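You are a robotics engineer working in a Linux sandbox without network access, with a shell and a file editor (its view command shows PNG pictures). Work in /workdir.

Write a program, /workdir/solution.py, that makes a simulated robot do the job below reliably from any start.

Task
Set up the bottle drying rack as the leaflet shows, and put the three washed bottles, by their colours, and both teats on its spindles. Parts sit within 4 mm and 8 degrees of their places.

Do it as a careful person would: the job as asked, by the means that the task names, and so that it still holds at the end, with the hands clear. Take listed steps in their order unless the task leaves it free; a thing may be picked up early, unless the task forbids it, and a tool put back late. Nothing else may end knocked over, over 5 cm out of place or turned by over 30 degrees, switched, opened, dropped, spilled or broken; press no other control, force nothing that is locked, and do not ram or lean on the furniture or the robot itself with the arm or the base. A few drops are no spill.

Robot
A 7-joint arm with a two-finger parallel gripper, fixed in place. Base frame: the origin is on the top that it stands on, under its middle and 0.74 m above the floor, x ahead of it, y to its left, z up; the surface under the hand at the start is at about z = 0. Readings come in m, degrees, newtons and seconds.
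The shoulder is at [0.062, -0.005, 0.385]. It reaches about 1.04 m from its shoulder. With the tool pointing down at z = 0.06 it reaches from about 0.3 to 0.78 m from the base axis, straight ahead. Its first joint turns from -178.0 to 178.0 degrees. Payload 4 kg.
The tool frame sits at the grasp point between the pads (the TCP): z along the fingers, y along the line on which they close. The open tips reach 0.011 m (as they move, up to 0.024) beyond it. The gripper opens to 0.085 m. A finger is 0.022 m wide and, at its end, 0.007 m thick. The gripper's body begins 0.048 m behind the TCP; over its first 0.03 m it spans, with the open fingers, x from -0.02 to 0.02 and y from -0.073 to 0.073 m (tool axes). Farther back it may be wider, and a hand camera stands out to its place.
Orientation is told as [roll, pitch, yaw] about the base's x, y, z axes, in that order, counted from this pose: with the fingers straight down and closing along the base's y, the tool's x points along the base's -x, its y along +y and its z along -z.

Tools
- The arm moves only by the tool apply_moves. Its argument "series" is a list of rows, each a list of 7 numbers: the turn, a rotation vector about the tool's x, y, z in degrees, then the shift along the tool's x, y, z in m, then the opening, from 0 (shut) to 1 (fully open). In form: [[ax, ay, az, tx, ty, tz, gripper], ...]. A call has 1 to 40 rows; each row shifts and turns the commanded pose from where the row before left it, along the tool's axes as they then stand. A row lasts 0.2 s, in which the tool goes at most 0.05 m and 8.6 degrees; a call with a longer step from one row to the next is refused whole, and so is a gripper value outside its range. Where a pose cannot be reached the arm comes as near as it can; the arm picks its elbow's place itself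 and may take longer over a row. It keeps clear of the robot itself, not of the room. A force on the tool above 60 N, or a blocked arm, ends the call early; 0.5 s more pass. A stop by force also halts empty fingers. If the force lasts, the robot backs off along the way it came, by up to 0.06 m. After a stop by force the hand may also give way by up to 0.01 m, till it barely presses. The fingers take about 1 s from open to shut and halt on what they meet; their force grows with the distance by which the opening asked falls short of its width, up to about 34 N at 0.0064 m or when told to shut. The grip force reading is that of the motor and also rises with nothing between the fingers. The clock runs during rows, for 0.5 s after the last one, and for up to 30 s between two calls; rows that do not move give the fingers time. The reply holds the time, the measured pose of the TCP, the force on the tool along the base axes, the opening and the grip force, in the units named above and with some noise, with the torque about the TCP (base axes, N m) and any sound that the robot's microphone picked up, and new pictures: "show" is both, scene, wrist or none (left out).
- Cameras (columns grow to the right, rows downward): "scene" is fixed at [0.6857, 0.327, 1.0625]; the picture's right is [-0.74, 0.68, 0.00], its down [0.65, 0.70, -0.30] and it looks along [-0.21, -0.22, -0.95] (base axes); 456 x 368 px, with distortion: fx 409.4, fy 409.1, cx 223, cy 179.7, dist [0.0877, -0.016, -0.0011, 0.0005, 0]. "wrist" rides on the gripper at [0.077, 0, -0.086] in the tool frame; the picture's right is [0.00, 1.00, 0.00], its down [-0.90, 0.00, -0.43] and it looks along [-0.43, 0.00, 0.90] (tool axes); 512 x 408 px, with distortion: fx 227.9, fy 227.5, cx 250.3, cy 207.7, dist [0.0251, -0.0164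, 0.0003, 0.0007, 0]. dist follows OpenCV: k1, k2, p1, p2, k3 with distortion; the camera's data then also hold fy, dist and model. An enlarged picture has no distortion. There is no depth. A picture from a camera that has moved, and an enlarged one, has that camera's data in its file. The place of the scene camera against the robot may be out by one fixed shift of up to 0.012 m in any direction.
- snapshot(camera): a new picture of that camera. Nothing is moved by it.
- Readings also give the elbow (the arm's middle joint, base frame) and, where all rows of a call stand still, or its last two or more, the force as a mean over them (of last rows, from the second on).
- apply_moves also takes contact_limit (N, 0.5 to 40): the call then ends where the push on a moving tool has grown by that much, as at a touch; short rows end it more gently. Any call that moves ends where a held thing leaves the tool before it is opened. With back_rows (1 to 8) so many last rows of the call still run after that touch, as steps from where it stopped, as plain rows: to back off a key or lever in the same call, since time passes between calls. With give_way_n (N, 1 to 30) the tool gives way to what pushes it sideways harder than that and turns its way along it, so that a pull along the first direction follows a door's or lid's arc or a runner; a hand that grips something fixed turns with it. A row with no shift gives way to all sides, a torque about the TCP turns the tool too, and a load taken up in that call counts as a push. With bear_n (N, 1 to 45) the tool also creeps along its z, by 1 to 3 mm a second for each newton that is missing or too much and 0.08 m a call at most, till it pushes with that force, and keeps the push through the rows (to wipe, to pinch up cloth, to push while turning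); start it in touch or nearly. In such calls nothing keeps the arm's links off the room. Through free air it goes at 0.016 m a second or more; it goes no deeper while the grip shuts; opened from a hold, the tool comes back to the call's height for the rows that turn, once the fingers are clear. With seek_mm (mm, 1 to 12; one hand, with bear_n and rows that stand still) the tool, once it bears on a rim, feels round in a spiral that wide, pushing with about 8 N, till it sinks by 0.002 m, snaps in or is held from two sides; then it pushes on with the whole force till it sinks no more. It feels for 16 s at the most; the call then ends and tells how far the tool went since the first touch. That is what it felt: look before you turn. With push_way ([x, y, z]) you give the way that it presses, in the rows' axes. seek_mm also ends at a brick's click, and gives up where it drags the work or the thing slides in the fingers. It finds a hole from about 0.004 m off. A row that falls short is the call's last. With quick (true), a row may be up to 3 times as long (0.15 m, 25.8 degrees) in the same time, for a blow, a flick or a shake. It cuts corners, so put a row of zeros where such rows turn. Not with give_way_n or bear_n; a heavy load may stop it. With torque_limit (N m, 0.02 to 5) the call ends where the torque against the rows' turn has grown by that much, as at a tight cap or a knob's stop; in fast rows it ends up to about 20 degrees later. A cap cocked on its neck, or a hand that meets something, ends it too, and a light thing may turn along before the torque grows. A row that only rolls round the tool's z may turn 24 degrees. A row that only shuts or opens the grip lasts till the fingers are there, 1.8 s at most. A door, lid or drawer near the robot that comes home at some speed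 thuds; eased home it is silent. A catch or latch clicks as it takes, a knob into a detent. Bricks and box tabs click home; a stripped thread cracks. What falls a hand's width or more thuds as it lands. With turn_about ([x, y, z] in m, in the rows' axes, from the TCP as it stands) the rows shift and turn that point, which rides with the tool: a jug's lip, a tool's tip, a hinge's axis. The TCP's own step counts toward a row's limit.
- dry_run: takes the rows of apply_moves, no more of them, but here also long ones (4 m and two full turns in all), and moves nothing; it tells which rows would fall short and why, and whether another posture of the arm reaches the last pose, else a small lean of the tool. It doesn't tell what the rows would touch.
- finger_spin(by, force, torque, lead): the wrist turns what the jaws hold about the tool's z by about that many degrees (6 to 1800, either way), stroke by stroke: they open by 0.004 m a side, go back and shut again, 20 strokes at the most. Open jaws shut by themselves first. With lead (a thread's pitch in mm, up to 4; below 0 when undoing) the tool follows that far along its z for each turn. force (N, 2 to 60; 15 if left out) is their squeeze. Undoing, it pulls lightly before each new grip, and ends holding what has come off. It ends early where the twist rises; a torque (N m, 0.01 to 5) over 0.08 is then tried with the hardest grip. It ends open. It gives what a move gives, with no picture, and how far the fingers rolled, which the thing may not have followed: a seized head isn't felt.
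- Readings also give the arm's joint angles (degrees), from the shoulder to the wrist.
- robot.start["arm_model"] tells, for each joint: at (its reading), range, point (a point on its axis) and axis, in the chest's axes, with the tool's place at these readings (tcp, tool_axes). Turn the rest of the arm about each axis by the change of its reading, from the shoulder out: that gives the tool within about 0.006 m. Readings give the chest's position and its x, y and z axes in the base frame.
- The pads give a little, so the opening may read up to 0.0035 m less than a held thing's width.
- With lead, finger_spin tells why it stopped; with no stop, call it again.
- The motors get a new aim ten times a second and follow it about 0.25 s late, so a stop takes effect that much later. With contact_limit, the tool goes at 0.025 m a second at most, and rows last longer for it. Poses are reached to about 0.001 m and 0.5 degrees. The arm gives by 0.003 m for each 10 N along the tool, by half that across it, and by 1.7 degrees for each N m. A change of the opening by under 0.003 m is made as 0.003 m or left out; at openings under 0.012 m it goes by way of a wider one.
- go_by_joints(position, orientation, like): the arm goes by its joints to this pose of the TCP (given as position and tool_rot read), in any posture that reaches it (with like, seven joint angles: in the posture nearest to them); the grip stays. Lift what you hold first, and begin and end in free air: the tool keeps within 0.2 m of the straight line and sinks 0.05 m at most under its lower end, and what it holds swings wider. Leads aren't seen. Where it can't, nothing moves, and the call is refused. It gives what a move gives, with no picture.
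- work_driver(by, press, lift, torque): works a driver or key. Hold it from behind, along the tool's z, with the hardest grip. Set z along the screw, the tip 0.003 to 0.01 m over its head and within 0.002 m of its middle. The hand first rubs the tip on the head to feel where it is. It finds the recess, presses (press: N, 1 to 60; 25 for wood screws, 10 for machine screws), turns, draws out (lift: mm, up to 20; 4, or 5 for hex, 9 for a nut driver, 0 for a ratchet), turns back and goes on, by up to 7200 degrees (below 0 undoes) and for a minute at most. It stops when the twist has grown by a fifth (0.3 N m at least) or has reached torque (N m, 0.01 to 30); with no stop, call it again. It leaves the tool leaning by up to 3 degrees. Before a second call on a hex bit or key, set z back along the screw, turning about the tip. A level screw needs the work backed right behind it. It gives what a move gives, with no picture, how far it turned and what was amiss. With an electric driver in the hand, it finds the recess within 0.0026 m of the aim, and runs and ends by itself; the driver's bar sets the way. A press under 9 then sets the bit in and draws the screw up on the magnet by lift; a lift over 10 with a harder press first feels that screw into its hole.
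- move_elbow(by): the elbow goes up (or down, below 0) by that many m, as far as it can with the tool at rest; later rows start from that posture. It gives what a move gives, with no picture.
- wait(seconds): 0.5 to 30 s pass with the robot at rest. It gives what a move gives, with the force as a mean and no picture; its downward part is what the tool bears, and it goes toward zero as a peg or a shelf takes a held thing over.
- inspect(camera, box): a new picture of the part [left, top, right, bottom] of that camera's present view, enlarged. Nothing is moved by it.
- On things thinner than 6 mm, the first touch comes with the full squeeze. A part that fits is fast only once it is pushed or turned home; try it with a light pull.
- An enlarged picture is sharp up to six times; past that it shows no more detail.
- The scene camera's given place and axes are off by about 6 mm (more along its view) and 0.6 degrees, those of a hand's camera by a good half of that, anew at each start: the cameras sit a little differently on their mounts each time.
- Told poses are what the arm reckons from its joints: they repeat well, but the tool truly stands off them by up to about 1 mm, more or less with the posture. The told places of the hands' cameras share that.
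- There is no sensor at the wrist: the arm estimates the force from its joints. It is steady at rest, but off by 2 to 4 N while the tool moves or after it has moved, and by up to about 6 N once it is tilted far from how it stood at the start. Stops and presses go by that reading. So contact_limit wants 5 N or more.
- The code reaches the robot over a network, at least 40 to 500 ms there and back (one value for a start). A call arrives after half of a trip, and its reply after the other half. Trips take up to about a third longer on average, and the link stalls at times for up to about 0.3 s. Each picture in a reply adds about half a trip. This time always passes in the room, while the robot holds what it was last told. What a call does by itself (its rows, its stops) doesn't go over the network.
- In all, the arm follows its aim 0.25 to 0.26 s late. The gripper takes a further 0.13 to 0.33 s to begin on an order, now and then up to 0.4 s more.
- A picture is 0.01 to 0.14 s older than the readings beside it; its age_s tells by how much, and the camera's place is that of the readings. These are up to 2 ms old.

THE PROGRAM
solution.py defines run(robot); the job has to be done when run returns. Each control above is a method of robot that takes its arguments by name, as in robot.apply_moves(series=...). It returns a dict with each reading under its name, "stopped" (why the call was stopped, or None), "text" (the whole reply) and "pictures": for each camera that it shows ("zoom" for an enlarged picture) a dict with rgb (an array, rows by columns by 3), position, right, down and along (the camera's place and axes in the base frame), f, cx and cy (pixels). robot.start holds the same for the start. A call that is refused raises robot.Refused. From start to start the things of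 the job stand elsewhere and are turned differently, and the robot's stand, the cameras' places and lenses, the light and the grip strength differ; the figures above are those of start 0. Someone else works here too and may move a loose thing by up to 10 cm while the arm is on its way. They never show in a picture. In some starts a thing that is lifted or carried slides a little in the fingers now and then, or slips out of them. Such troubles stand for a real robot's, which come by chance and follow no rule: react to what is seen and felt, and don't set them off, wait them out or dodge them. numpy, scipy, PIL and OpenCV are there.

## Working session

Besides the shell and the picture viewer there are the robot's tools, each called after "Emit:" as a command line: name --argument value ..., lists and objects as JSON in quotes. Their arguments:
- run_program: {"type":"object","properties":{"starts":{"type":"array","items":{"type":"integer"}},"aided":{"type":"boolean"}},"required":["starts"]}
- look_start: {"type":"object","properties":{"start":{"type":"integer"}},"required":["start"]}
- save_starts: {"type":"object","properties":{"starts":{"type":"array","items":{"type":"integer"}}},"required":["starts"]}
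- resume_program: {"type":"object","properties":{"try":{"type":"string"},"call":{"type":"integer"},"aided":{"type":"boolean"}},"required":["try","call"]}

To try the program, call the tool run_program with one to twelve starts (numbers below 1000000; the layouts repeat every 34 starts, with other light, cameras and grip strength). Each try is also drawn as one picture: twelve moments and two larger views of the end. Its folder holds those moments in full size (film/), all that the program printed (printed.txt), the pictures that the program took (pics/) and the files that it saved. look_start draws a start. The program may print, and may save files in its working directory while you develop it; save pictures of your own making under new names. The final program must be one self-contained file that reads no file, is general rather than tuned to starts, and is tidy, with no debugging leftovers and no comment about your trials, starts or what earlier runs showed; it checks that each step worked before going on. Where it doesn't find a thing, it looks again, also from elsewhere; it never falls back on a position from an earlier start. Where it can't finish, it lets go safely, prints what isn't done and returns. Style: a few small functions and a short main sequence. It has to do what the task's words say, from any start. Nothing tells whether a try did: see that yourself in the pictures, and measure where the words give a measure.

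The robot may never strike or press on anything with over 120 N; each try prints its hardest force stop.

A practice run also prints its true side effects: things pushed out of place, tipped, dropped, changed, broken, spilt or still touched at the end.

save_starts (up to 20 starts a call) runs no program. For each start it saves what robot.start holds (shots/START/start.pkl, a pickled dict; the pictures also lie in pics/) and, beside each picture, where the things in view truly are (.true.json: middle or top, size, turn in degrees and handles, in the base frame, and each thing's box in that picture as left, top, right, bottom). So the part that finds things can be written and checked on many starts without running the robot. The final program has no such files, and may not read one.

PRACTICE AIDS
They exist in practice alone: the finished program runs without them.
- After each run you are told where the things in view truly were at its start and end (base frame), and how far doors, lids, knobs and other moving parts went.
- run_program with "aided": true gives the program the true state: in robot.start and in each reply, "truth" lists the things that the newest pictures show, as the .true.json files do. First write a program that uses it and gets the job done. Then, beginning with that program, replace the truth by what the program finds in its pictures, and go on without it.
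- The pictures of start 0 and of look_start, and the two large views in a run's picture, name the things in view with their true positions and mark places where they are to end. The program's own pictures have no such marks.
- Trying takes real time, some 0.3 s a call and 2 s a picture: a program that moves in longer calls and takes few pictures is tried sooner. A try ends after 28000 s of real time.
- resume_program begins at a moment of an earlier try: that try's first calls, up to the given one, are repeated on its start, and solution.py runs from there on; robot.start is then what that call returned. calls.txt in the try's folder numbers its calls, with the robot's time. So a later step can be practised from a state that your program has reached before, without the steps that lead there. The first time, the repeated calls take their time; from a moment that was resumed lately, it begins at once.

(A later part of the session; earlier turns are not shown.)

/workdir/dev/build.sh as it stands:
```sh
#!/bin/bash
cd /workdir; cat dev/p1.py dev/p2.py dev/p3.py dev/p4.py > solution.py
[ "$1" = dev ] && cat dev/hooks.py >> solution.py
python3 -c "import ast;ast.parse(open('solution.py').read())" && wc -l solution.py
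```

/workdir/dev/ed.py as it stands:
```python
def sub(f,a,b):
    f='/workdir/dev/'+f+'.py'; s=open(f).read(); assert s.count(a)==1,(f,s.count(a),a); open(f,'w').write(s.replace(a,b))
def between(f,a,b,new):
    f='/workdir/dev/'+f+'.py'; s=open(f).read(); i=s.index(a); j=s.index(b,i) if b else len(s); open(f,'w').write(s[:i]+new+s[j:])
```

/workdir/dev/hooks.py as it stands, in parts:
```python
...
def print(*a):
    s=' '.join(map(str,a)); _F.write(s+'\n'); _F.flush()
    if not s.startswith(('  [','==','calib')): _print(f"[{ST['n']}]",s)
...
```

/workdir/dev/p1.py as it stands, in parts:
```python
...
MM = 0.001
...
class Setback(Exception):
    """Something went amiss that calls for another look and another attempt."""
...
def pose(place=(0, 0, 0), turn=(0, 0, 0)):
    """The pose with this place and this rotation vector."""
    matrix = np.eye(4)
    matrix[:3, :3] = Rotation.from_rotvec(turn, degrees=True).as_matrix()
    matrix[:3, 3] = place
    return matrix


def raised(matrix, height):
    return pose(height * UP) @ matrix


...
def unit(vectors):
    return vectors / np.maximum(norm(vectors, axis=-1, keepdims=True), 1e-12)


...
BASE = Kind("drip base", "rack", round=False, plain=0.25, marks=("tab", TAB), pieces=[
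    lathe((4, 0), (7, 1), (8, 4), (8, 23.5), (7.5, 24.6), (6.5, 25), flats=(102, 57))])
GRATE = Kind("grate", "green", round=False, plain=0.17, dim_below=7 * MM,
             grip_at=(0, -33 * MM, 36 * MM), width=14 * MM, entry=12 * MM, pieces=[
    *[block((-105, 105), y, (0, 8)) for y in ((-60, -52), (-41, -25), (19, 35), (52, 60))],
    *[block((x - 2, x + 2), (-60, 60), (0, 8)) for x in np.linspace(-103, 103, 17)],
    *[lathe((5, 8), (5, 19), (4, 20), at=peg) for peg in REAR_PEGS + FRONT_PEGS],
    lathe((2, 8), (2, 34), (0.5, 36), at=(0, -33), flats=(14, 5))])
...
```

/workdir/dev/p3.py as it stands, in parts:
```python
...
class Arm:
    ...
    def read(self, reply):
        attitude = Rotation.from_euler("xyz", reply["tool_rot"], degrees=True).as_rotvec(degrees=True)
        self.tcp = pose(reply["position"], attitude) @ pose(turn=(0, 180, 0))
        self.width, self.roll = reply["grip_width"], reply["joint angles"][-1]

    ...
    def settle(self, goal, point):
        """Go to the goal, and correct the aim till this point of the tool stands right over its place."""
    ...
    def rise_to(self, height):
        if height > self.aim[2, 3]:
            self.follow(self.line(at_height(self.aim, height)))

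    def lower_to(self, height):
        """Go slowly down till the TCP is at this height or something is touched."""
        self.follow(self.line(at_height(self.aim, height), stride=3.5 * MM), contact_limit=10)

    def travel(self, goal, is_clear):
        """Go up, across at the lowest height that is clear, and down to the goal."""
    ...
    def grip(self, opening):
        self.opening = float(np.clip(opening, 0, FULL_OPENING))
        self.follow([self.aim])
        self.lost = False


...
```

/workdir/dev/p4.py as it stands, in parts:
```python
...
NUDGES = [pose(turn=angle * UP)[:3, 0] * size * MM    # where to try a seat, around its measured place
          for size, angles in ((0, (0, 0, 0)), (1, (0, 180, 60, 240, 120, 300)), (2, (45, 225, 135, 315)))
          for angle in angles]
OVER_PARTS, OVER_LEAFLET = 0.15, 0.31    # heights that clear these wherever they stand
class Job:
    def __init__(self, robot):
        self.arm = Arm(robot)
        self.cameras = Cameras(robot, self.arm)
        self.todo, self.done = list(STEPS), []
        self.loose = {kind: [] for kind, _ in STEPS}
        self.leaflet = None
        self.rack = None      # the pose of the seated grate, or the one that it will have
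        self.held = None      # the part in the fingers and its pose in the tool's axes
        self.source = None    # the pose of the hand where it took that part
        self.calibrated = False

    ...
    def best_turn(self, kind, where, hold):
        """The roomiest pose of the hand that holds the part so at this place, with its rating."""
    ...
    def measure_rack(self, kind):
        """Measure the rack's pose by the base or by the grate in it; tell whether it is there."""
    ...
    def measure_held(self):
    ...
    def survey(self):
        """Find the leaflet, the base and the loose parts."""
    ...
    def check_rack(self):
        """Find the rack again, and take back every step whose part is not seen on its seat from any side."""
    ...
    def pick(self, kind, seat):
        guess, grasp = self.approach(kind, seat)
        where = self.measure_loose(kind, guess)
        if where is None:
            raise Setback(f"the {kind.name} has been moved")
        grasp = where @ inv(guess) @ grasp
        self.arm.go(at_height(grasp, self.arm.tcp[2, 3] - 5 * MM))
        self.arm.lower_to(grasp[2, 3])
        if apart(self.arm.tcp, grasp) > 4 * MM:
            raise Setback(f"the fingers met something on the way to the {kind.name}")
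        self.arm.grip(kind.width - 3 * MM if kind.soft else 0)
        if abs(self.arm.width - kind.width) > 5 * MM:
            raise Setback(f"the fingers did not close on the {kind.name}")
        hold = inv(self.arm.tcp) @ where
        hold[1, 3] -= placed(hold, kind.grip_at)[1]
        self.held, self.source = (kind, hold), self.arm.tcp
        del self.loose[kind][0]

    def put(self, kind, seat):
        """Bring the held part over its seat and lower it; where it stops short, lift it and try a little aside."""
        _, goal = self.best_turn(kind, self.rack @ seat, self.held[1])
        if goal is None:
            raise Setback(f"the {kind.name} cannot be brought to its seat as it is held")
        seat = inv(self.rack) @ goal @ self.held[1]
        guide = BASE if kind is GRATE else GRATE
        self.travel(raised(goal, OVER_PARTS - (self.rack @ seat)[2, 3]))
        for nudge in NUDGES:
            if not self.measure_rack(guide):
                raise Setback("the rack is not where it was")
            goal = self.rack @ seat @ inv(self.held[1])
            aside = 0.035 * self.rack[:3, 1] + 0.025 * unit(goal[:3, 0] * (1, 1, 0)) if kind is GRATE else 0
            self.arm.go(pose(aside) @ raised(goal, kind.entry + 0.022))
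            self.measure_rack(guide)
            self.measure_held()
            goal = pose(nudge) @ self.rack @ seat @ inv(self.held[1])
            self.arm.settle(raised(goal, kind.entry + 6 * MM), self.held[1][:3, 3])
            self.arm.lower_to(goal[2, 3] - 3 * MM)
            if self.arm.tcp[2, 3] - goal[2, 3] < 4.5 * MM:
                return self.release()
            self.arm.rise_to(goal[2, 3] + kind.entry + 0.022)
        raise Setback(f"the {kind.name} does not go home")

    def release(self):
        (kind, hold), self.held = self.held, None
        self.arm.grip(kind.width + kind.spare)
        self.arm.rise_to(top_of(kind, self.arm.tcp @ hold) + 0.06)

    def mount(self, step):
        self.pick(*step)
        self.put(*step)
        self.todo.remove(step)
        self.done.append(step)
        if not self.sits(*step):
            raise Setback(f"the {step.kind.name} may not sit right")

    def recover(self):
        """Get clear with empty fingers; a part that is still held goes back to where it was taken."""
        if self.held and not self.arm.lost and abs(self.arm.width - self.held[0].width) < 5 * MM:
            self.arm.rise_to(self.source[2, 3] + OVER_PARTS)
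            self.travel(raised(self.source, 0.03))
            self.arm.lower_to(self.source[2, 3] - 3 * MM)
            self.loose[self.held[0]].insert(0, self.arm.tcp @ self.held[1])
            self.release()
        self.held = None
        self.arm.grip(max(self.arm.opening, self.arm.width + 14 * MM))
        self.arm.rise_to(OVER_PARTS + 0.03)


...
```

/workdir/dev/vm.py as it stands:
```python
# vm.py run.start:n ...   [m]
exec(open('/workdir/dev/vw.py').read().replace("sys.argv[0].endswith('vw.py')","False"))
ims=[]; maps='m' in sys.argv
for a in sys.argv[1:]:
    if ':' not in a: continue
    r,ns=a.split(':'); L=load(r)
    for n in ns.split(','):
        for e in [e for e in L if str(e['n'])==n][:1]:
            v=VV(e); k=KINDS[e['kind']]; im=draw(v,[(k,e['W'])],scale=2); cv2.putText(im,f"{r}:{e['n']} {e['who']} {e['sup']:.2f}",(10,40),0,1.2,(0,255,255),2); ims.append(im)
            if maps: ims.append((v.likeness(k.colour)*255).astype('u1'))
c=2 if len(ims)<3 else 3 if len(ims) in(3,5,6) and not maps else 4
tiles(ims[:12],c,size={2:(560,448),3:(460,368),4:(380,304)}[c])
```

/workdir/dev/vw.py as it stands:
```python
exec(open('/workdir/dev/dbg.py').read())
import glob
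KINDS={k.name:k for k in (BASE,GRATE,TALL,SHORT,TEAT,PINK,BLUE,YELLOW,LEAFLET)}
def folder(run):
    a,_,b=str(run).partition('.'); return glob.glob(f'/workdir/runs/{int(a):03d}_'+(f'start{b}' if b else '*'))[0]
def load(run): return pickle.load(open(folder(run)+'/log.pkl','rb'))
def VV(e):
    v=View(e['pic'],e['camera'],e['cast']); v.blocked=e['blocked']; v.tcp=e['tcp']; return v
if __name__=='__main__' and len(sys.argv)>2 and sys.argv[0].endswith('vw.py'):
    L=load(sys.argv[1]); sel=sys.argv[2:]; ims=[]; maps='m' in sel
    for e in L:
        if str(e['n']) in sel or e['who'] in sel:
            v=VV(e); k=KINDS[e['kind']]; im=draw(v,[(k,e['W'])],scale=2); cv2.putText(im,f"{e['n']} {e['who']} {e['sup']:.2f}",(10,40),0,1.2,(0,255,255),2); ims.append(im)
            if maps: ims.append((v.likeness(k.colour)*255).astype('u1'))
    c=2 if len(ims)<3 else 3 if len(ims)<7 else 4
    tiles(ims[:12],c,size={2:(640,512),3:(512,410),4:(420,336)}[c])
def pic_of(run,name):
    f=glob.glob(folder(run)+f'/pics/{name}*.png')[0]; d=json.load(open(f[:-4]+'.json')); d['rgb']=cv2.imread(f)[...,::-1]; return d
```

Emit:
run_program --starts '[24,31,1,2,5,6,7,8]' --aided true

```text
start 24: the program ran to its end; ended at 29 s after 14 calls; force stops 0; side effects: none; picture: runs/020_start24/film.png
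truly, at the start (base frame, m): white drip base middle [0.49, -0.188, 0.013], turned 1.0 degrees; green rack grate middle [0.189, -0.21, 0.022], turned 90.0 degrees; tall white spindle middle [0.684, -0.286, 0.051], turned 0.0 degrees; tall white spindle middle [0.684, -0.21, 0.051], turned 0.0 degrees; tall white spindle middle [0.684, -0.134, 0.051], turned 0.0 degrees; short purple spindle middle [0.305, -0.296, 0.028], turned 0.0 degrees; short purple spindle middle [0.305, -0.242, 0.028], turned 0.0 degrees; washed pink bottle middle [0.911, -0.176, 0.054], turned -60.0 degrees; washed blue bottle middle [0.774, -0.152, 0.058], turned -125.0 degrees; washed yellow bottle middle [0.777, -0.286, 0.058], turned 0.0 degrees; washed silicone teat middle [0.305, -0.186, 0.025], turned 0.0 degrees; washed silicone teat middle [0.305, -0.126, 0.025], turned 0.0 degrees; bottle rack leaflet middle [0.519, 0.044, 0.133], turned -2.0 degrees
truly, at the end (base frame, m): white drip base middle [0.49, -0.188, 0.013], turned 1.0 degrees; green rack grate middle [0.189, -0.21, 0.022], turned 90.0 degrees; tall white spindle middle [0.684, -0.286, 0.051], turned 0.0 degrees; tall white spindle middle [0.684, -0.21, 0.051], turned 0.0 degrees; tall white spindle middle [0.684, -0.134, 0.051], turned 0.0 degrees; short purple spindle middle [0.305, -0.296, 0.028], turned 0.0 degrees; short purple spindle middle [0.305, -0.242, 0.028], turned 0.0 degrees; washed pink bottle middle [0.911, -0.176, 0.054], turned -60.0 degrees; washed blue bottle middle [0.774, -0.152, 0.058], turned -125.0 degrees; washed yellow bottle middle [0.777, -0.286, 0.058], turned 0.0 degrees; washed silicone teat middle [0.305, -0.186, 0.025], turned 0.0 degrees; washed silicone teat middle [0.305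, -0.126, 0.025], turned 0.0 degrees; bottle rack leaflet middle [0.519, 0.044, 0.133], turned -2.0 degrees; grate tray middle [0.233, -0.21, 0.007], turned 0.0 degrees; washed bottle tray middle [0.732, -0.21, 0.007], turned 0.0 degrees
[14]  1026, in run
    try: _run(Proxy(robot))
         ~~~~^^^^^^^^^^^^^^
  File "solution.py", line 925, in run
    job.mount(job.todo[0])
    ~~~~~~~~~^^^^^^^^^^^^^
  File "solution.py", line 1009, in mount
    _dump(self); print(f"== {self.todo[0][0].name} t={ST['t']} call {ST['n']}"); return _mount(self,*a)
                             ~~~~~~~~~~~~^^^
TypeError: 'Step' object is not subscriptable

[14] end t 28.9 done 0 jams

start 31: the program ran to its end; ended at 25 s after 13 calls; force stops 0; side effects: none; picture: runs/020_start31/film.png
truly, at the start (base frame, m): white drip base middle [0.493, -0.088, 0.013], turned 140.0 degrees; green rack grate middle [0.722, -0.283, 0.022], turned -135.0 degrees; tall white spindle middle [0.39, 0.172, 0.051], turned 144.0 degrees; tall white spindle middle [0.346, 0.11, 0.051], turned 144.0 degrees; tall white spindle middle [0.301, 0.048, 0.051], turned 144.0 degrees; short purple spindle middle [0.701, -0.14, 0.028], turned 135.0 degrees; short purple spindle middle [0.663, -0.179, 0.028], turned 135.0 degrees; washed pink bottle middle [0.27, 0.164, 0.058], turned 144.0 degrees; washed blue bottle middle [0.226, 0.103, 0.058], turned 144.0 degrees; washed yellow bottle middle [0.248, 0.263, 0.054], turned -159.0 degrees; washed silicone teat middle [0.623, -0.218, 0.025], turned 135.0 degrees; washed silicone teat middle [0.581, -0.261, 0.025], turned 135.0 degrees; bottle rack leaflet middle [0.252, -0.237, 0.133], turned 124.0 degrees
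truly, at the end (base frame, m): white drip base middle [0.493, -0.088, 0.013], turned 140.0 degrees; green rack grate middle [0.722, -0.283, 0.022], turned -135.0 degrees; tall white spindle middle [0.39, 0.172, 0.051], turned 144.0 degrees; tall white spindle middle [0.346, 0.11, 0.051], turned 144.0 degrees; tall white spindle middle [0.301, 0.048, 0.051], turned 144.0 degrees; short purple spindle middle [0.701, -0.14, 0.028], turned 135.0 degrees; short purple spindle middle [0.663, -0.179, 0.028], turned 135.0 degrees; washed pink bottle middle [0.27, 0.164, 0.058], turned 144.0 degrees; washed blue bottle middle [0.226, 0.103, 0.058], turned 144.0 degrees; washed yellow bottle middle [0.248, 0.263, 0.054], turned -159.0 degrees; washed silicone teat middle [0.623, -0.218, 0.025], turned 135.0 degrees; washed silicone teat middle [0.581, -0.261, 0.025], turned 135.0 degrees; bottle rack leaflet middle [0.252, -0.237, 0.133], turned 124.0 degrees; grate tray middle [0.691, -0.252, 0.007], turned 135.0 degrees; washed bottle tray middle [0.307, 0.138, 0.007], turned 144.0 degrees
[13]  1026, in run
    try: _run(Proxy(robot))
         ~~~~^^^^^^^^^^^^^^
  File "solution.py", line 925, in run
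    job.mount(job.todo[0])
    ~~~~~~~~~^^^^^^^^^^^^^
  File "solution.py", line 1009, in mount
    _dump(self); print(f"== {self.todo[0][0].name} t={ST['t']} call {ST['n']}"); return _mount(self,*a)
                             ~~~~~~~~~~~~^^^
TypeError: 'Step' object is not subscriptable

[13] end t 23.8 done 0 jams

start 1: the program ran to its end; ended at 23 s after 13 calls; force stops 0; side effects: none; picture: runs/020_start1/film.png
truly, at the start (base frame, m): white drip base middle [0.41, -0.266, 0.013], turned 8.0 degrees; green rack grate middle [0.089, -0.31, 0.022], turned 90.0 degrees; tall white spindle middle [0.609, -0.389, 0.051], turned 0.0 degrees; tall white spindle middle [0.641, -0.311, 0.051], turned -53.0 degrees; tall white spindle middle [0.609, -0.237, 0.051], turned 0.0 degrees; short purple spindle middle [0.205, -0.396, 0.028], turned 0.0 degrees; short purple spindle middle [0.205, -0.342, 0.028], turned 0.0 degrees; washed pink bottle middle [0.78, -0.328, 0.054], turned 160.0 degrees; washed blue bottle middle [0.733, -0.233, 0.058], turned -139.0 degrees; washed yellow bottle middle [0.702, -0.389, 0.058], turned 0.0 degrees; washed silicone teat middle [0.205, -0.286, 0.025], turned 0.0 degrees; washed silicone teat middle [0.205, -0.226, 0.025], turned 0.0 degrees; grate tray middle [0.133, -0.31, 0.007], turned 0.0 degrees; washed bottle tray middle [0.657, -0.313, 0.007], turned 0.0 degrees; bottle rack leaflet middle [0.384, -0.021, 0.133], turned -3.0 degrees
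truly, at the end (base frame, m): white drip base middle [0.41, -0.266, 0.013], turned 8.0 degrees; green rack grate middle [0.089, -0.31, 0.022], turned 90.0 degrees; tall white spindle middle [0.609, -0.389, 0.051], turned 0.0 degrees; tall white spindle middle [0.641, -0.311, 0.051], turned -53.0 degrees; tall white spindle middle [0.609, -0.237, 0.051], turned 0.0 degrees; short purple spindle middle [0.205, -0.396, 0.028], turned 0.0 degrees; short purple spindle middle [0.205, -0.342, 0.028], turned 0.0 degrees; washed pink bottle middle [0.78, -0.328, 0.054], turned 160.0 degrees; washed blue bottle middle [0.733, -0.233, 0.058], turned -139.0 degrees; washed yellow bottle middle [0.702, -0.389, 0.058], turned 0.0 degrees; washed silicone teat middle [0.205, -0.286, 0.025], turned 0.0 degrees; washed silicone teat middle [0.205, -0.226, 0.025], turned 0.0 degrees; bottle rack leaflet middle [0.384, -0.021, 0.133], turned -3.0 degrees; grate tray middle [0.133, -0.31, 0.007], turned 0.0 degrees; washed bottle tray middle [0.657, -0.313, 0.007], turned 0.0 degrees
[13]  1026, in run
    try: _run(Proxy(robot))
         ~~~~^^^^^^^^^^^^^^
  File "solution.py", line 925, in run
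    job.mount(job.todo[0])
    ~~~~~~~~~^^^^^^^^^^^^^
  File "solution.py", line 1009, in mount
    _dump(self); print(f"== {self.todo[0][0].name} t={ST['t']} call {ST['n']}"); return _mount(self,*a)
                             ~~~~~~~~~~~~^^^
TypeError: 'Step' object is not subscriptable

[13] end t 21.8 done 0 jams

start 2: the program ran to its end; ended at 28 s after 14 calls; force stops 0; side effects: none; picture: runs/020_start2/film.png
truly, at the start (base frame, m): white drip base middle [0.497, -0.014, 0.013], turned 143.0 degrees; green rack grate middle [0.722, -0.213, 0.022], turned -135.0 degrees; tall white spindle middle [0.426, 0.191, 0.051], turned 135.0 degrees; tall white spindle middle [0.332, 0.19, 0.051], turned -143.0 degrees; tall white spindle middle [0.318, 0.083, 0.051], turned 135.0 degrees; short purple spindle middle [0.701, -0.07, 0.028], turned 135.0 degrees; short purple spindle middle [0.663, -0.108, 0.028], turned 135.0 degrees; washed pink bottle middle [0.22, 0.271, 0.054], turned 153.0 degrees; washed blue bottle middle [0.233, 0.163, 0.058], turned -91.0 degrees; washed yellow bottle middle [0.283, 0.361, 0.054], turned -132.0 degrees; washed silicone teat middle [0.623, -0.148, 0.025], turned 135.0 degrees; washed silicone teat middle [0.581, -0.19, 0.025], turned 135.0 degrees; washed bottle tray middle [0.338, 0.171, 0.007], turned 135.0 degrees; bottle rack leaflet middle [0.313, -0.238, 0.133], turned 127.0 degrees
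truly, at the end (base frame, m): white drip base middle [0.497, -0.014, 0.013], turned 143.0 degrees; green rack grate middle [0.722, -0.213, 0.022], turned -135.0 degrees; tall white spindle middle [0.426, 0.191, 0.051], turned 135.0 degrees; tall white spindle middle [0.332, 0.19, 0.051], turned -143.0 degrees; tall white spindle middle [0.318, 0.083, 0.051], turned 135.0 degrees; short purple spindle middle [0.701, -0.07, 0.028], turned 135.0 degrees; short purple spindle middle [0.663, -0.108, 0.028], turned 135.0 degrees; washed pink bottle middle [0.22, 0.271, 0.054], turned 153.0 degrees; washed blue bottle middle [0.233, 0.163, 0.058], turned -91.0 degrees; washed yellow bottle middle [0.283, 0.361, 0.054], turned -132.0 degrees; washed silicone teat middle [0.623, -0.148, 0.025], turned 135.0 degrees; washed silicone teat middle [0.581, -0.19, 0.025], turned 135.0 degrees; bottle rack leaflet middle [0.313, -0.238, 0.133], turned 127.0 degrees; grate tray middle [0.691, -0.182, 0.007], turned 135.0 degrees; washed bottle tray middle [0.338, 0.171, 0.007], turned 135.0 degrees
[14]  1026, in run
    try: _run(Proxy(robot))
         ~~~~^^^^^^^^^^^^^^
  File "solution.py", line 925, in run
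    job.mount(job.todo[0])
    ~~~~~~~~~^^^^^^^^^^^^^
  File "solution.py", line 1009, in mount
    _dump(self); print(f"== {self.todo[0][0].name} t={ST['t']} call {ST['n']}"); return _mount(self,*a)
                             ~~~~~~~~~~~~^^^
TypeError: 'Step' object is not subscriptable

[14] end t 27.4 done 0 jams

start 5: the program ran to its end; ended at 20 s after 13 calls; force stops 0; side effects: none; picture: runs/020_start5/film.png
truly, at the start (base frame, m): white drip base middle [0.442, -0.249, 0.013], turned 0.0 degrees; green rack grate middle [0.139, -0.26, 0.022], turned 90.0 degrees; tall white spindle middle [0.634, -0.336, 0.051], turned 0.0 degrees; tall white spindle middle [0.662, -0.262, 0.051], turned -176.0 degrees; tall white spindle middle [0.666, -0.169, 0.051], turned -127.0 degrees; short purple spindle middle [0.255, -0.346, 0.028], turned 0.0 degrees; short purple spindle middle [0.255, -0.292, 0.028], turned 0.0 degrees; washed pink bottle middle [0.849, -0.266, 0.054], turned -125.0 degrees; washed blue bottle middle [0.754, -0.172, 0.058], turned -1.0 degrees; washed yellow bottle middle [0.727, -0.336, 0.058], turned 0.0 degrees; washed silicone teat middle [0.255, -0.236, 0.025], turned 0.0 degrees; washed silicone teat middle [0.255, -0.176, 0.025], turned 0.0 degrees; grate tray middle [0.183, -0.26, 0.007], turned 0.0 degrees
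truly, at the end (base frame, m): white drip base middle [0.442, -0.249, 0.013], turned 0.0 degrees; green rack grate middle [0.139, -0.26, 0.022], turned 90.0 degrees; tall white spindle middle [0.634, -0.336, 0.051], turned 0.0 degrees; tall white spindle middle [0.662, -0.262, 0.051], turned -176.0 degrees; tall white spindle middle [0.666, -0.169, 0.051], turned -127.0 degrees; short purple spindle middle [0.255, -0.346, 0.028], turned 0.0 degrees; short purple spindle middle [0.255, -0.292, 0.028], turned 0.0 degrees; washed pink bottle middle [0.849, -0.266, 0.054], turned -125.0 degrees; washed blue bottle middle [0.754, -0.172, 0.058], turned -1.0 degrees; washed yellow bottle middle [0.727, -0.336, 0.058], turned 0.0 degrees; washed silicone teat middle [0.255, -0.236, 0.025], turned 0.0 degrees; washed silicone teat middle [0.255, -0.176, 0.025], turned 0.0 degrees; grate tray middle [0.183, -0.26, 0.007], turned 0.0 degrees; bottle rack leaflet middle [0.342, 0.03, 0.133], turned -3.0 degrees; washed bottle tray middle [0.682, -0.26, 0.007], turned 0.0 degrees
[13]  1026, in run
    try: _run(Proxy(robot))
         ~~~~^^^^^^^^^^^^^^
  File "solution.py", line 925, in run
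    job.mount(job.todo[0])
    ~~~~~~~~~^^^^^^^^^^^^^
  File "solution.py", line 1009, in mount
    _dump(self); print(f"== {self.todo[0][0].name} t={ST['t']} call {ST['n']}"); return _mount(self,*a)
                             ~~~~~~~~~~~~^^^
TypeError: 'Step' object is not subscriptable

[13] end t 19.7 done 0 jams

start 6: the program ran to its end; ended at 31 s after 14 calls; force stops 0; side effects: none; picture: runs/020_start6/film.png
truly, at the start (base frame, m): white drip base middle [0.46, 0.36, 0.013], turned 180.0 degrees; green rack grate middle [0.761, 0.36, 0.022], turned -90.0 degrees; tall white spindle middle [0.266, 0.436, 0.051], turned 180.0 degrees; tall white spindle middle [0.266, 0.36, 0.051], turned 180.0 degrees; tall white spindle middle [0.266, 0.284, 0.051], turned 180.0 degrees; short purple spindle middle [0.645, 0.446, 0.028], turned -180.0 degrees; short purple spindle middle [0.645, 0.392, 0.028], turned -180.0 degrees; washed pink bottle middle [0.186, 0.356, 0.058], turned -77.0 degrees; washed blue bottle middle [0.173, 0.284, 0.058], turned 180.0 degrees; washed yellow bottle middle [0.065, 0.479, 0.054], turned 28.0 degrees; washed silicone teat middle [0.645, 0.336, 0.025], turned 180.0 degrees; washed silicone teat middle [0.645, 0.276, 0.025], turned 180.0 degrees; bottle rack leaflet middle [0.36, 0.028, 0.133], turned 174.0 degrees
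truly, at the end (base frame, m): white drip base middle [0.46, 0.36, 0.013], turned 180.0 degrees; green rack grate middle [0.761, 0.36, 0.022], turned -90.0 degrees; tall white spindle middle [0.266, 0.436, 0.051], turned 180.0 degrees; tall white spindle middle [0.266, 0.36, 0.051], turned 180.0 degrees; tall white spindle middle [0.266, 0.284, 0.051], turned 180.0 degrees; short purple spindle middle [0.645, 0.446, 0.028], turned -180.0 degrees; short purple spindle middle [0.645, 0.392, 0.028], turned -180.0 degrees; washed pink bottle middle [0.186, 0.356, 0.058], turned -77.0 degrees; washed blue bottle middle [0.173, 0.284, 0.058], turned 180.0 degrees; washed yellow bottle middle [0.065, 0.479, 0.054], turned 28.0 degrees; washed silicone teat middle [0.645, 0.336, 0.025], turned 180.0 degrees; washed silicone teat middle [0.645, 0.276, 0.025], turned 180.0 degrees; grate tray middle [0.717, 0.36, 0.007], turned 180.0 degrees; bottle rack leaflet middle [0.36, 0.028, 0.133], turned 174.0 degrees; washed bottle tray middle [0.218, 0.36, 0.007], turned 180.0 degrees
[14]  1026, in run
    try: _run(Proxy(robot))
         ~~~~^^^^^^^^^^^^^^
  File "solution.py", line 925, in run
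    job.mount(job.todo[0])
    ~~~~~~~~~^^^^^^^^^^^^^
  File "solution.py", line 1009, in mount
    _dump(self); print(f"== {self.todo[0][0].name} t={ST['t']} call {ST['n']}"); return _mount(self,*a)
                             ~~~~~~~~~~~~^^^
TypeError: 'Step' object is not subscriptable

[14] end t 29.5 done 0 jams

start 7: the program ran to its end; ended at 23 s after 13 calls; force stops 0; side effects: none; picture: runs/020_start7/film.png
truly, at the start (base frame, m): white drip base middle [0.39, -0.213, 0.013], turned -5.0 degrees; green rack grate middle [0.089, -0.26, 0.022], turned 90.0 degrees; tall white spindle middle [0.584, -0.336, 0.051], turned 0.0 degrees; tall white spindle middle [0.621, -0.256, 0.051], turned 93.0 degrees; tall white spindle middle [0.584, -0.184, 0.051], turned 0.0 degrees; short purple spindle middle [0.205, -0.346, 0.028], turned 0.0 degrees; short purple spindle middle [0.205, -0.292, 0.028], turned 0.0 degrees; washed pink bottle middle [0.808, -0.292, 0.054], turned -13.0 degrees; washed blue bottle middle [0.677, -0.184, 0.058], turned 0.0 degrees; washed yellow bottle middle [0.677, -0.336, 0.058], turned 0.0 degrees; washed silicone teat middle [0.205, -0.236, 0.025], turned 0.0 degrees; washed silicone teat middle [0.205, -0.176, 0.025], turned 0.0 degrees; grate tray middle [0.133, -0.26, 0.007], turned 0.0 degrees
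truly, at the end (base frame, m): white drip base middle [0.39, -0.213, 0.013], turned -5.0 degrees; green rack grate middle [0.089, -0.26, 0.022], turned 90.0 degrees; tall white spindle middle [0.584, -0.336, 0.051], turned 0.0 degrees; tall white spindle middle [0.621, -0.256, 0.051], turned 93.0 degrees; tall white spindle middle [0.584, -0.184, 0.051], turned 0.0 degrees; short purple spindle middle [0.205, -0.346, 0.028], turned 0.0 degrees; short purple spindle middle [0.205, -0.292, 0.028], turned 0.0 degrees; washed pink bottle middle [0.808, -0.292, 0.054], turned -13.0 degrees; washed blue bottle middle [0.677, -0.184, 0.058], turned 0.0 degrees; washed yellow bottle middle [0.677, -0.336, 0.058], turned 0.0 degrees; washed silicone teat middle [0.205, -0.236, 0.025], turned 0.0 degrees; washed silicone teat middle [0.205, -0.176, 0.025], turned 0.0 degrees; grate tray middle [0.133, -0.26, 0.007], turned 0.0 degrees; bottle rack leaflet middle [0.457, 0.042, 0.133], turned 12.0 degrees; washed bottle tray middle [0.632, -0.26, 0.007], turned 0.0 degrees
[13]  1026, in run
    try: _run(Proxy(robot))
         ~~~~^^^^^^^^^^^^^^
  File "solution.py", line 925, in run
    job.mount(job.todo[0])
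    ~~~~~~~~~^^^^^^^^^^^^^
  File "solution.py", line 1009, in mount
    _dump(self); print(f"== {self.todo[0][0].name} t={ST['t']} call {ST['n']}"); return _mount(self,*a)
                             ~~~~~~~~~~~~^^^
TypeError: 'Step' object is not subscriptable

[13] end t 21.7 done 0 jams

start 8: the program ran to its end; ended at 22 s after 13 calls; force stops 0; side effects: none; picture: runs/020_start8/film.png
truly, at the start (base frame, m): white drip base middle [0.442, -0.303, 0.013], turned 4.0 degrees; green rack grate middle [0.139, -0.31, 0.022], turned 90.0 degrees; tall white spindle middle [0.634, -0.386, 0.051], turned 0.0 degrees; tall white spindle middle [0.658, -0.299, 0.051], turned 164.0 degrees; tall white spindle middle [0.648, -0.221, 0.051], turned 116.0 degrees; short purple spindle middle [0.255, -0.396, 0.028], turned 0.0 degrees; short purple spindle middle [0.255, -0.342, 0.028], turned 0.0 degrees; washed pink bottle middle [0.727, -0.31, 0.058], turned 0.0 degrees; washed blue bottle middle [0.758, -0.219, 0.058], turned -151.0 degrees; washed yellow bottle middle [0.804, -0.417, 0.054], turned 63.0 degrees; washed silicone teat middle [0.255, -0.286, 0.025], turned 0.0 degrees; washed silicone teat middle [0.255, -0.226, 0.025], turned 0.0 degrees; bottle rack leaflet middle [0.52, -0.042, 0.133], turned -8.0 degrees; washed bottle tray middle [0.682, -0.31, 0.007], turned 0.0 degrees
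truly, at the end (base frame, m): white drip base middle [0.442, -0.303, 0.013], turned 4.0 degrees; green rack grate middle [0.139, -0.31, 0.022], turned 90.0 degrees; tall white spindle middle [0.634, -0.386, 0.051], turned 0.0 degrees; tall white spindle middle [0.658, -0.299, 0.051], turned 164.0 degrees; tall white spindle middle [0.648, -0.221, 0.051], turned 116.0 degrees; short purple spindle middle [0.255, -0.396, 0.028], turned 0.0 degrees; short purple spindle middle [0.255, -0.342, 0.028], turned 0.0 degrees; washed pink bottle middle [0.727, -0.31, 0.058], turned 0.0 degrees; washed blue bottle middle [0.758, -0.219, 0.058], turned -151.0 degrees; washed yellow bottle middle [0.804, -0.417, 0.054], turned 63.0 degrees; washed silicone teat middle [0.255, -0.286, 0.025], turned 0.0 degrees; washed silicone teat middle [0.255, -0.226, 0.025], turned 0.0 degrees; grate tray middle [0.183, -0.31, 0.007], turned 0.0 degrees; bottle rack leaflet middle [0.52, -0.042, 0.133], turned -8.0 degrees; washed bottle tray middle [0.682, -0.31, 0.007], turned 0.0 degrees
[13]  1026, in run
    try: _run(Proxy(robot))
         ~~~~^^^^^^^^^^^^^^
  File "solution.py", line 925, in run
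    job.mount(job.todo[0])
    ~~~~~~~~~^^^^^^^^^^^^^
  File "solution.py", line 1009, in mount
    _dump(self); print(f"== {self.todo[0][0].name} t={ST['t']} call {ST['n']}"); return _mount(self,*a)
                             ~~~~~~~~~~~~^^^
TypeError: 'Step' object is not subscriptable

[13] end t 21.2 done 0 jams
```

```bash
cd /workdir; sed -i 's/self.todo\[0\]\[0\].name/self.todo[0].kind.name/' dev/hooks.py; grep -h "^calib" runs/020*/dev.txt; bash dev/build.sh dev
```

```text
calib [-1.33, 2.84, 3.14, 0.05, -0.17, -0.11, 0.47, 0.56, -0.62] std 0.24
calib [1.33, 2.15, -1.28, -0.03, -0.21, -0.19, 0.96, -0.91, 0.06] std 0.18
calib [-3.29, 3.55, 1.34, -0.28, 0.45, -0.13, 0.94, -6.87, 0.24] std 0.22
calib [0.26, -0.36, 2.15, 0.32, -0.4, -0.18, -1.16, 4.21, -0.36] std 0.16
calib [2.08, -4.74, 0.41, 0.41, 0.06, 0.15, 1.31, 8.62, -0.12] std 0.21
calib [1.38, 2.15, 2.08, 0.3, -0.3, -0.19, -0.43, -0.57, -0.03] std 0.16
calib [-1.55, 1.2, 2.74, 0.15, 0.58, -0.02, 1.59, 0.54, -0.14] std 0.17
calib [0.55, 0.52, -2.07, 0.23, -0.02, -0.19, 1.94, 0.8, 0.02] std 0.26
1029 solution.py
```

Emit:
run_program --starts '[24,7]' --aided true

```text
start 24: the program ran to its end; ended at 604 s after 305 calls; force stops 0; side effects: rack grate is still touched; picture: runs/021_start24/film.png
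truly, at the start (base frame, m): white drip base middle [0.49, -0.188, 0.013], turned 1.0 degrees; green rack grate middle [0.189, -0.21, 0.022], turned 90.0 degrees; tall white spindle middle [0.684, -0.286, 0.051], turned 0.0 degrees; tall white spindle middle [0.684, -0.21, 0.051], turned 0.0 degrees; tall white spindle middle [0.684, -0.134, 0.051], turned 0.0 degrees; short purple spindle middle [0.305, -0.296, 0.028], turned 0.0 degrees; short purple spindle middle [0.305, -0.242, 0.028], turned 0.0 degrees; washed pink bottle middle [0.911, -0.176, 0.054], turned -60.0 degrees; washed blue bottle middle [0.774, -0.152, 0.058], turned -125.0 degrees; washed yellow bottle middle [0.777, -0.286, 0.058], turned 0.0 degrees; washed silicone teat middle [0.305, -0.186, 0.025], turned 0.0 degrees; washed silicone teat middle [0.305, -0.126, 0.025], turned 0.0 degrees; bottle rack leaflet middle [0.519, 0.044, 0.133], turned -2.0 degrees
truly, at the end (base frame, m): white drip base middle [0.49, -0.188, 0.013], turned 1.0 degrees; green rack grate middle [0.489, -0.177, 0.169], turned 2.0 degrees; tall white spindle middle [0.684, -0.286, 0.051], turned 0.0 degrees; tall white spindle middle [0.684, -0.21, 0.051], turned 0.0 degrees; tall white spindle middle [0.684, -0.134, 0.051], turned 0.0 degrees; short purple spindle middle [0.305, -0.296, 0.028], turned 0.0 degrees; short purple spindle middle [0.305, -0.242, 0.028], turned 0.0 degrees; washed pink bottle middle [0.911, -0.176, 0.054], turned -60.0 degrees; washed blue bottle middle [0.774, -0.152, 0.058], turned -125.0 degrees; washed yellow bottle middle [0.777, -0.286, 0.058], turned 0.0 degrees; washed silicone teat middle [0.305, -0.186, 0.025], turned 0.0 degrees; washed silicone teat middle [0.305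, -0.126, 0.025], turned 0.0 degrees; bottle rack leaflet middle [0.519, 0.044, 0.133], turned -2.0 degrees; washed bottle tray middle [0.732, -0.21, 0.007], turned 0.0 degrees; grate tray middle [0.233, -0.21, 0.007], turned 0.0 degrees
[25] Setback: the rack is not where it was
[45] Setback: the rack is not where it was
[65] Setback: the rack is not where it was
[85] Setback: the rack is not where it was
[105] Setback: the rack is not where it was
[125] Setback: the rack is not where it was
[145] Setback: the rack is not where it was
[165] Setback: the rack is not where it was
[185] Setback: the rack is not where it was
[205] Setback: the rack is not where it was
[225] Setback: the rack is not where it was
[245] Setback: the rack is not where it was
[265] Setback: the rack is not where it was
[285] Setback: the rack is not where it was
[305] Setback: the rack is not where it was
[305] Not done: grate, tall spindle, tall spindle, tall spindle, short spindle, short spindle, pink bottle, blue bottle, yellow bottle, teat, teat
[305] end t 603.9 done 0 jams grate4@28 grate5@128 grate7@248

start 7: the program ran to its end; ended at 602 s after 297 calls; force stops 0; side effects: rack grate is still touched; picture: runs/021_start7/film.png
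truly, at the start (base frame, m): white drip base middle [0.39, -0.213, 0.013], turned -5.0 degrees; green rack grate middle [0.089, -0.26, 0.022], turned 90.0 degrees; tall white spindle middle [0.584, -0.336, 0.051], turned 0.0 degrees; tall white spindle middle [0.621, -0.256, 0.051], turned 93.0 degrees; tall white spindle middle [0.584, -0.184, 0.051], turned 0.0 degrees; short purple spindle middle [0.205, -0.346, 0.028], turned 0.0 degrees; short purple spindle middle [0.205, -0.292, 0.028], turned 0.0 degrees; washed pink bottle middle [0.808, -0.292, 0.054], turned -13.0 degrees; washed blue bottle middle [0.677, -0.184, 0.058], turned 0.0 degrees; washed yellow bottle middle [0.677, -0.336, 0.058], turned 0.0 degrees; washed silicone teat middle [0.205, -0.236, 0.025], turned 0.0 degrees; washed silicone teat middle [0.205, -0.176, 0.025], turned 0.0 degrees; grate tray middle [0.133, -0.26, 0.007], turned 0.0 degrees
truly, at the end (base frame, m): white drip base middle [0.39, -0.213, 0.013], turned -5.0 degrees; green rack grate middle [0.392, -0.205, 0.168], turned -5.0 degrees; tall white spindle middle [0.584, -0.336, 0.051], turned 0.0 degrees; tall white spindle middle [0.621, -0.256, 0.051], turned 93.0 degrees; tall white spindle middle [0.584, -0.184, 0.051], turned 0.0 degrees; short purple spindle middle [0.197, -0.347, 0.028], turned -1.0 degrees; short purple spindle middle [0.198, -0.293, 0.028], turned -1.0 degrees; washed pink bottle middle [0.808, -0.292, 0.054], turned -13.0 degrees; washed blue bottle middle [0.677, -0.184, 0.058], turned 0.0 degrees; washed yellow bottle middle [0.677, -0.336, 0.058], turned 0.0 degrees; washed silicone teat middle [0.199, -0.238, 0.025], turned -2.0 degrees; washed silicone teat middle [0.201, -0.178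, 0.025], turned -2.0 degrees; bottle rack leaflet middle [0.457, 0.042, 0.133], turned 12.0 degrees; washed bottle tray middle [0.632, -0.26, 0.007], turned 0.0 degrees; grate tray middle [0.127, -0.26, 0.007], turned -2.0 degrees
[24] Setback: the rack is not where it was
[44] Setback: the rack is not where it was
[64] Setback: the rack is not where it was
[84] Setback: the rack is not where it was
[104] Setback: the rack is not where it was
[124] Setback: the rack is not where it was
[144] Setback: the rack is not where it was
[164] Setback: the rack is not where it was
[184] Setback: the rack is not where it was
[204] Setback: the rack is not where it was
[224] Setback: the rack is not where it was
[244] Setback: the rack is not where it was
[264] Setback: the rack is not where it was
[282] Setback: the fingers did not close on the grate
[297] Setback: the rack is not where it was
[297] Not done: grate, tall spindle, tall spindle, tall spindle, short spindle, short spindle, pink bottle, blue bottle, yellow bottle, teat, teat
[297] end t 601.2 done 0 jams
```

```bash
cd /workdir; python3 - <<'E'
exec(open('/workdir/dev/ed.py').read())
between('p4','    def put(','    def release','''    def hover(self, seat, height):
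        """Hold the part so high over its seat (the grate a little aside, to see past it) and measure the rack."""
        kind, hold = self.held
        goal = raised(self.rack @ seat @ inv(hold), height)
        aside = 0.035 * self.rack[:3, 1] + 0.025 * unit(goal[:3, 0] * (1, 1, 0))
        self.travel(pose(aside) @ goal if kind is GRATE else goal)
        if not self.measure_rack(BASE if kind is GRATE else GRATE):
            raise Setback("the rack is not where it was")

    def put(self, kind, seat):
        """Bring the held part over its seat and lower it; where it stops short, lift it and try a little aside."""
        _, goal = self.best_turn(kind, self.rack @ seat, self.held[1])
        if goal is None:
            raise Setback(f"the {kind.name} cannot be brought to its seat as it is held")
        seat = inv(self.rack) @ goal @ self.held[1]
        if kind is not GRATE:
            self.hover(seat, OVER_PARTS - (self.rack @ seat)[2, 3])
        for nudge in NUDGES:
            self.hover(seat, kind.entry + 0.022)
            self.measure_held()
            goal = pose(nudge) @ self.rack @ seat @ inv(self.held[1])
            self.arm.settle(raised(goal, kind.entry + 6 * MM), self.held[1][:3, 3])
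            self.arm.lower_to(goal[2, 3] - 3 * MM)
            if self.arm.tcp[2, 3] - goal[2, 3] < 4.5 * MM:
                return self.release()
        raise Setback(f"the {kind.name} does not go home")

''')
sub('p4','(kind, hold), self.arm.tcp\n','(kind, hold), where\n')
sub('p4','# the pose of the hand where it took that part','# where that part was taken')
between('p4','    def recover(',None,'''    def put_back(self):
        kind, hold = self.held
        goal = self.source @ inv(hold)
        self.travel(raised(goal, 0.03))
        self.arm.lower_to(goal[2, 3] - 3 * MM)
        self.loose[kind].insert(0, self.source)
        self.release()

    def recover(self):
        """Get clear with empty fingers; a part that is still held goes back to where it was taken."""
        if self.held and not self.arm.lost and abs(self.arm.width - self.held[0].width) < 5 * MM:
            self.put_back()
        self.held = None
        self.arm.grip(max(self.arm.opening, self.arm.width + 14 * MM))
        self.arm.rise_to(OVER_PARTS + 0.03)


def run(robot):
    job = Job(robot)
    for attempt in range(4):
        try:
            if attempt:
                job.recover()
            if job.calibrated:
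                job.check_rack()
            else:
                job.survey()
            while job.todo:
                job.mount(job.todo[0])
            job.check_rack()
            return print("The rack is set up, with the bottles and teats on it.")
        except (Setback, robot.Refused) as setback:
            print(f"Setback: {setback}")
    print("Not done:", ", ".join(kind.name for kind, _ in job.todo))
''')
E
bash dev/build.sh dev
```

```text
1036 solution.py
```

Emit:
run_program --starts '[24,7]' --aided true

```text
start 24: the program ran to its end; ended at 283 s after 170 calls; force stops 0; side effects: none; picture: runs/022_start24/film.png
truly, at the start (base frame, m): white drip base middle [0.49, -0.188, 0.013], turned 1.0 degrees; green rack grate middle [0.189, -0.21, 0.022], turned 90.0 degrees; tall white spindle middle [0.684, -0.286, 0.051], turned 0.0 degrees; tall white spindle middle [0.684, -0.21, 0.051], turned 0.0 degrees; tall white spindle middle [0.684, -0.134, 0.051], turned 0.0 degrees; short purple spindle middle [0.305, -0.296, 0.028], turned 0.0 degrees; short purple spindle middle [0.305, -0.242, 0.028], turned 0.0 degrees; washed pink bottle middle [0.911, -0.176, 0.054], turned -60.0 degrees; washed blue bottle middle [0.774, -0.152, 0.058], turned -125.0 degrees; washed yellow bottle middle [0.777, -0.286, 0.058], turned 0.0 degrees; washed silicone teat middle [0.305, -0.186, 0.025], turned 0.0 degrees; washed silicone teat middle [0.305, -0.126, 0.025], turned 0.0 degrees; bottle rack leaflet middle [0.519, 0.044, 0.133], turned -2.0 degrees
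truly, at the end (base frame, m): white drip base middle [0.49, -0.188, 0.013], turned 1.0 degrees; green rack grate middle [0.491, -0.177, 0.031], turned 1.0 degrees; tall white spindle middle [0.49, -0.15, 0.068], turned 61.0 degrees; tall white spindle middle [0.416, -0.152, 0.068], turned -137.0 degrees; tall white spindle middle [0.684, -0.134, 0.051], turned 0.0 degrees; short purple spindle middle [0.305, -0.296, 0.028], turned 0.0 degrees; short purple spindle middle [0.305, -0.242, 0.028], turned 0.0 degrees; washed pink bottle middle [0.911, -0.176, 0.054], turned -60.0 degrees; washed blue bottle middle [0.774, -0.152, 0.058], turned -125.0 degrees; washed yellow bottle middle [0.777, -0.286, 0.058], turned 0.0 degrees; washed silicone teat middle [0.305, -0.186, 0.025], turned 0.0 degrees; washed silicone teat middle [0.305, -0.126, 0.025], turned 0.0 degrees
[95] Setback: no tall spindle was found within reach
[120] Setback: no tall spindle was found within reach
[145] Setback: no tall spindle was found within reach
[170] Setback: no tall spindle was found within reach
[170] Not done: tall spindle, short spindle, short spindle, pink bottle, blue bottle, yellow bottle, teat, teat
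[170] end t 282.7 done 3 jams

start 7: the program ran to its end; ended at 417 s after 283 calls; force stops 0; side effects: none; picture: runs/022_start7/film.png
truly, at the start (base frame, m): white drip base middle [0.39, -0.213, 0.013], turned -5.0 degrees; green rack grate middle [0.089, -0.26, 0.022], turned 90.0 degrees; tall white spindle middle [0.584, -0.336, 0.051], turned 0.0 degrees; tall white spindle middle [0.621, -0.256, 0.051], turned 93.0 degrees; tall white spindle middle [0.584, -0.184, 0.051], turned 0.0 degrees; short purple spindle middle [0.205, -0.346, 0.028], turned 0.0 degrees; short purple spindle middle [0.205, -0.292, 0.028], turned 0.0 degrees; washed pink bottle middle [0.808, -0.292, 0.054], turned -13.0 degrees; washed blue bottle middle [0.677, -0.184, 0.058], turned 0.0 degrees; washed yellow bottle middle [0.677, -0.336, 0.058], turned 0.0 degrees; washed silicone teat middle [0.205, -0.236, 0.025], turned 0.0 degrees; washed silicone teat middle [0.205, -0.176, 0.025], turned 0.0 degrees; grate tray middle [0.133, -0.26, 0.007], turned 0.0 degrees
truly, at the end (base frame, m): white drip base middle [0.39, -0.213, 0.013], turned -5.0 degrees; green rack grate middle [0.39, -0.204, 0.031], turned -5.0 degrees; tall white spindle middle [0.466, -0.184, 0.068], turned 54.0 degrees; tall white spindle middle [0.318, -0.17, 0.068], turned 58.0 degrees; tall white spindle middle [0.392, -0.177, 0.068], turned 56.0 degrees; short purple spindle middle [0.448, -0.242, 0.045], turned 25.0 degrees; short purple spindle middle [0.325, -0.231, 0.045], turned -20.0 degrees; washed pink bottle middle [0.319, -0.171, 0.083], turned 27.0 degrees; washed blue bottle middle [0.391, -0.178, 0.083], turned -21.0 degrees; washed yellow bottle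 middle [0.464, -0.184, 0.083], turned 10.0 degrees; washed silicone teat middle [0.325, -0.231, 0.081], turned -5.0 degrees; washed silicone teat middle [0.448, -0.243, 0.081], turned -3.0 degrees; bottle rack leaflet middle [0.457, 0.042, 0.133], turned 12.0 degrees; grate tray middle [0.132, -0.26, 0.007], turned 0.0 degrees; washed bottle tray middle [0.632, -0.26, 0.007], turned 0.0 degrees
[177] slide blue bottle [ 4.4 -1.2 -2.4] tilt 0 fit err [-1.1 -0.4 -0.7] lean 0.6/0 0.63
[232] Setback: the teat has been moved
[283] The rack is set up, with the bottles and teats on it.
[283] end t 411.2 done 11 jams
```

```bash
cd /workdir; ls runs/022_start7; sed -n '/== teat/,$p' runs/022_start7/dev.txt | grep -v "measure_rack" | cut -c1-140 | head -40; python3 dev/vm.py 22.7:229,232 m
```

```text
calls.txt
dev.txt
film
film.png
log.pkl
pics
printed.txt
solution.py
states.pkl
== teat t=327.0 call 204
  [207] measure_loose teat          sup 1.00 moved [-0.8  0.1  2.5] err [-1.2 -0.9 -0. ] lean 0.0/0
  [208] grip 26.0 0.1
  [210] measure_loose teat          sup 1.00 moved [ 0.1 -0.1  0.6] err [-1.1 -1.   0.6] lean 0.0/0
  [212] lower left -1.2 F [0.4, 1.6, -0.4] stop False stance [-58.5 277.3  56.9  -1.4   0.2   0.3] j7 -27.1
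  [213] grip 11.2 5.8
  [218] measure_held  teat          sup 0.92 moved [ 0.3 -1.  -1.9] err [-0.6 -1.  -0.6] lean 0.2/1
  [221] settle 3 miss(tool) [ 0.1 -0.3 -1. ]
  [222] lower left 1.5 F [0.4, 0.8, 5.3] stop False stance [-41.1 351.5 113.1 -24.1  -0.   -0.2] j7 -48.0
  [223] grip 26.4 0.0
  [226] sits          teat          sup 1.00 moved [-0.4 -0.2  1.2] err [-1.1 -0.5  1.4] lean 1.1/0
== teat t=357.4 call 226
  [229] measure_loose teat          sup 1.00 moved [ 0.  -0.1  2.6] err [-1.5 -0.6  0.1] lean 0.0/0
  [230] grip 26.4 0.0
  [232] measure_loose teat          sup 0.00 moved [-12. -12.   0.] err [70.5 -4.6 -0.9] lean 0.0/1
Setback: the teat has been moved
  [233] grip 40.5 0.0
  [238] sits          grate         sup 0.86 moved [-1.2 -1.2 -0.6] err [-0.7 -1.2 -0.6] lean 0.3/0 yaw -0.2
  [240] sits          short spindle sup 1.00 moved [-0.6  0.7  0.8] err [-0.6 -0.8  0.6] lean 0.2/0
  [242] sits          pink bottle   sup 0.78 moved [-1.   0.4 -0.2] err [-1.1 -0.5  0. ] lean 1.0/0
  [244] sits          blue bottle   sup 0.68 moved [-1.7 -0.6 -1.2] err [-1.  -0.6 -1.3] lean 0.3/0
  [246] sits          yellow bottle sup 0.88 moved [-2.4  0.7 -0.5] err [-1.  -0.5 -0.7] lean 0.3/0
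  [248] sits          teat          sup 0.97 moved [0.5 0.8 2.1] err [-0.2 -0.6  2.2] lean 1.1/0
== teat t=371.5 call 248
  [251] measure_loose teat          sup 1.00 moved [ 1.9 -1.1  4.3] err [-0.4 -1.1  1.8] lean 0.0/0
  [252] grip 26.4 0.0
  [254] measure_loose teat          sup 1.00 moved [-1.   0.  -1.1] err [-1.4 -1.1  0.7] lean 0.0/0
  [256] lower left -0.6 F [-0.4, 1.3, -0.1] stop False stance [-75.7 192.1  61.1 -13.4  -0.2  18. ] j7 -24.6
  [257] grip 11.2 4.7
  [262] measure_held  teat          sup 0.90 moved [-0.   1.9 -4.5] err [-1.1  1.5 -2.8] lean 1.4/0
  [264] settle 2 miss(tool) [-0.3 -0.2  0.4]
  [265] lower left -0.3 F [-0.6, 1.8, 2.6] stop False stance [-32.1 459.1 117.7 -62.5  -0.2  16.9] j7 -57.3
  [266] grip 26.4 0.0
  [269] sits          teat          sup 0.99 moved [-0.7 -1.   0.7] err [-0.6 -0.7  0.6] lean 0.1/0
  [273] sits          grate         sup 0.82 moved [-1.3 -1.3 -0.7] err [-0.6 -1.5 -0.7] lean 0.4/0 yaw -0.1
  [275] sits          pink bottle   sup 0.73 moved [-1.   0.4 -0.3] err [-1.2 -0.5 -0.2] lean 0.8/0
  [277] sits          blue bottle   sup 0.69 moved [-1.5 -0.6 -1.9] err [-0.9 -0.6 -1.9] lean 0.5/0
  [279] sits          yellow bottle sup 0.89 moved [-2.4  0.7 -0.5] err [-0.9 -0.6 -0.6] lean 0.3/0
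  [281] sits          teat          sup 0.98 moved [0.5 0.8 2.2] err [-0.1 -0.7  2.3] lean 1.1/0
  [283] sits          teat          sup 1.00 moved [-0.8  0.3  1.6] err [-0.6 -0.4  1.5] lean 0.0/0
```

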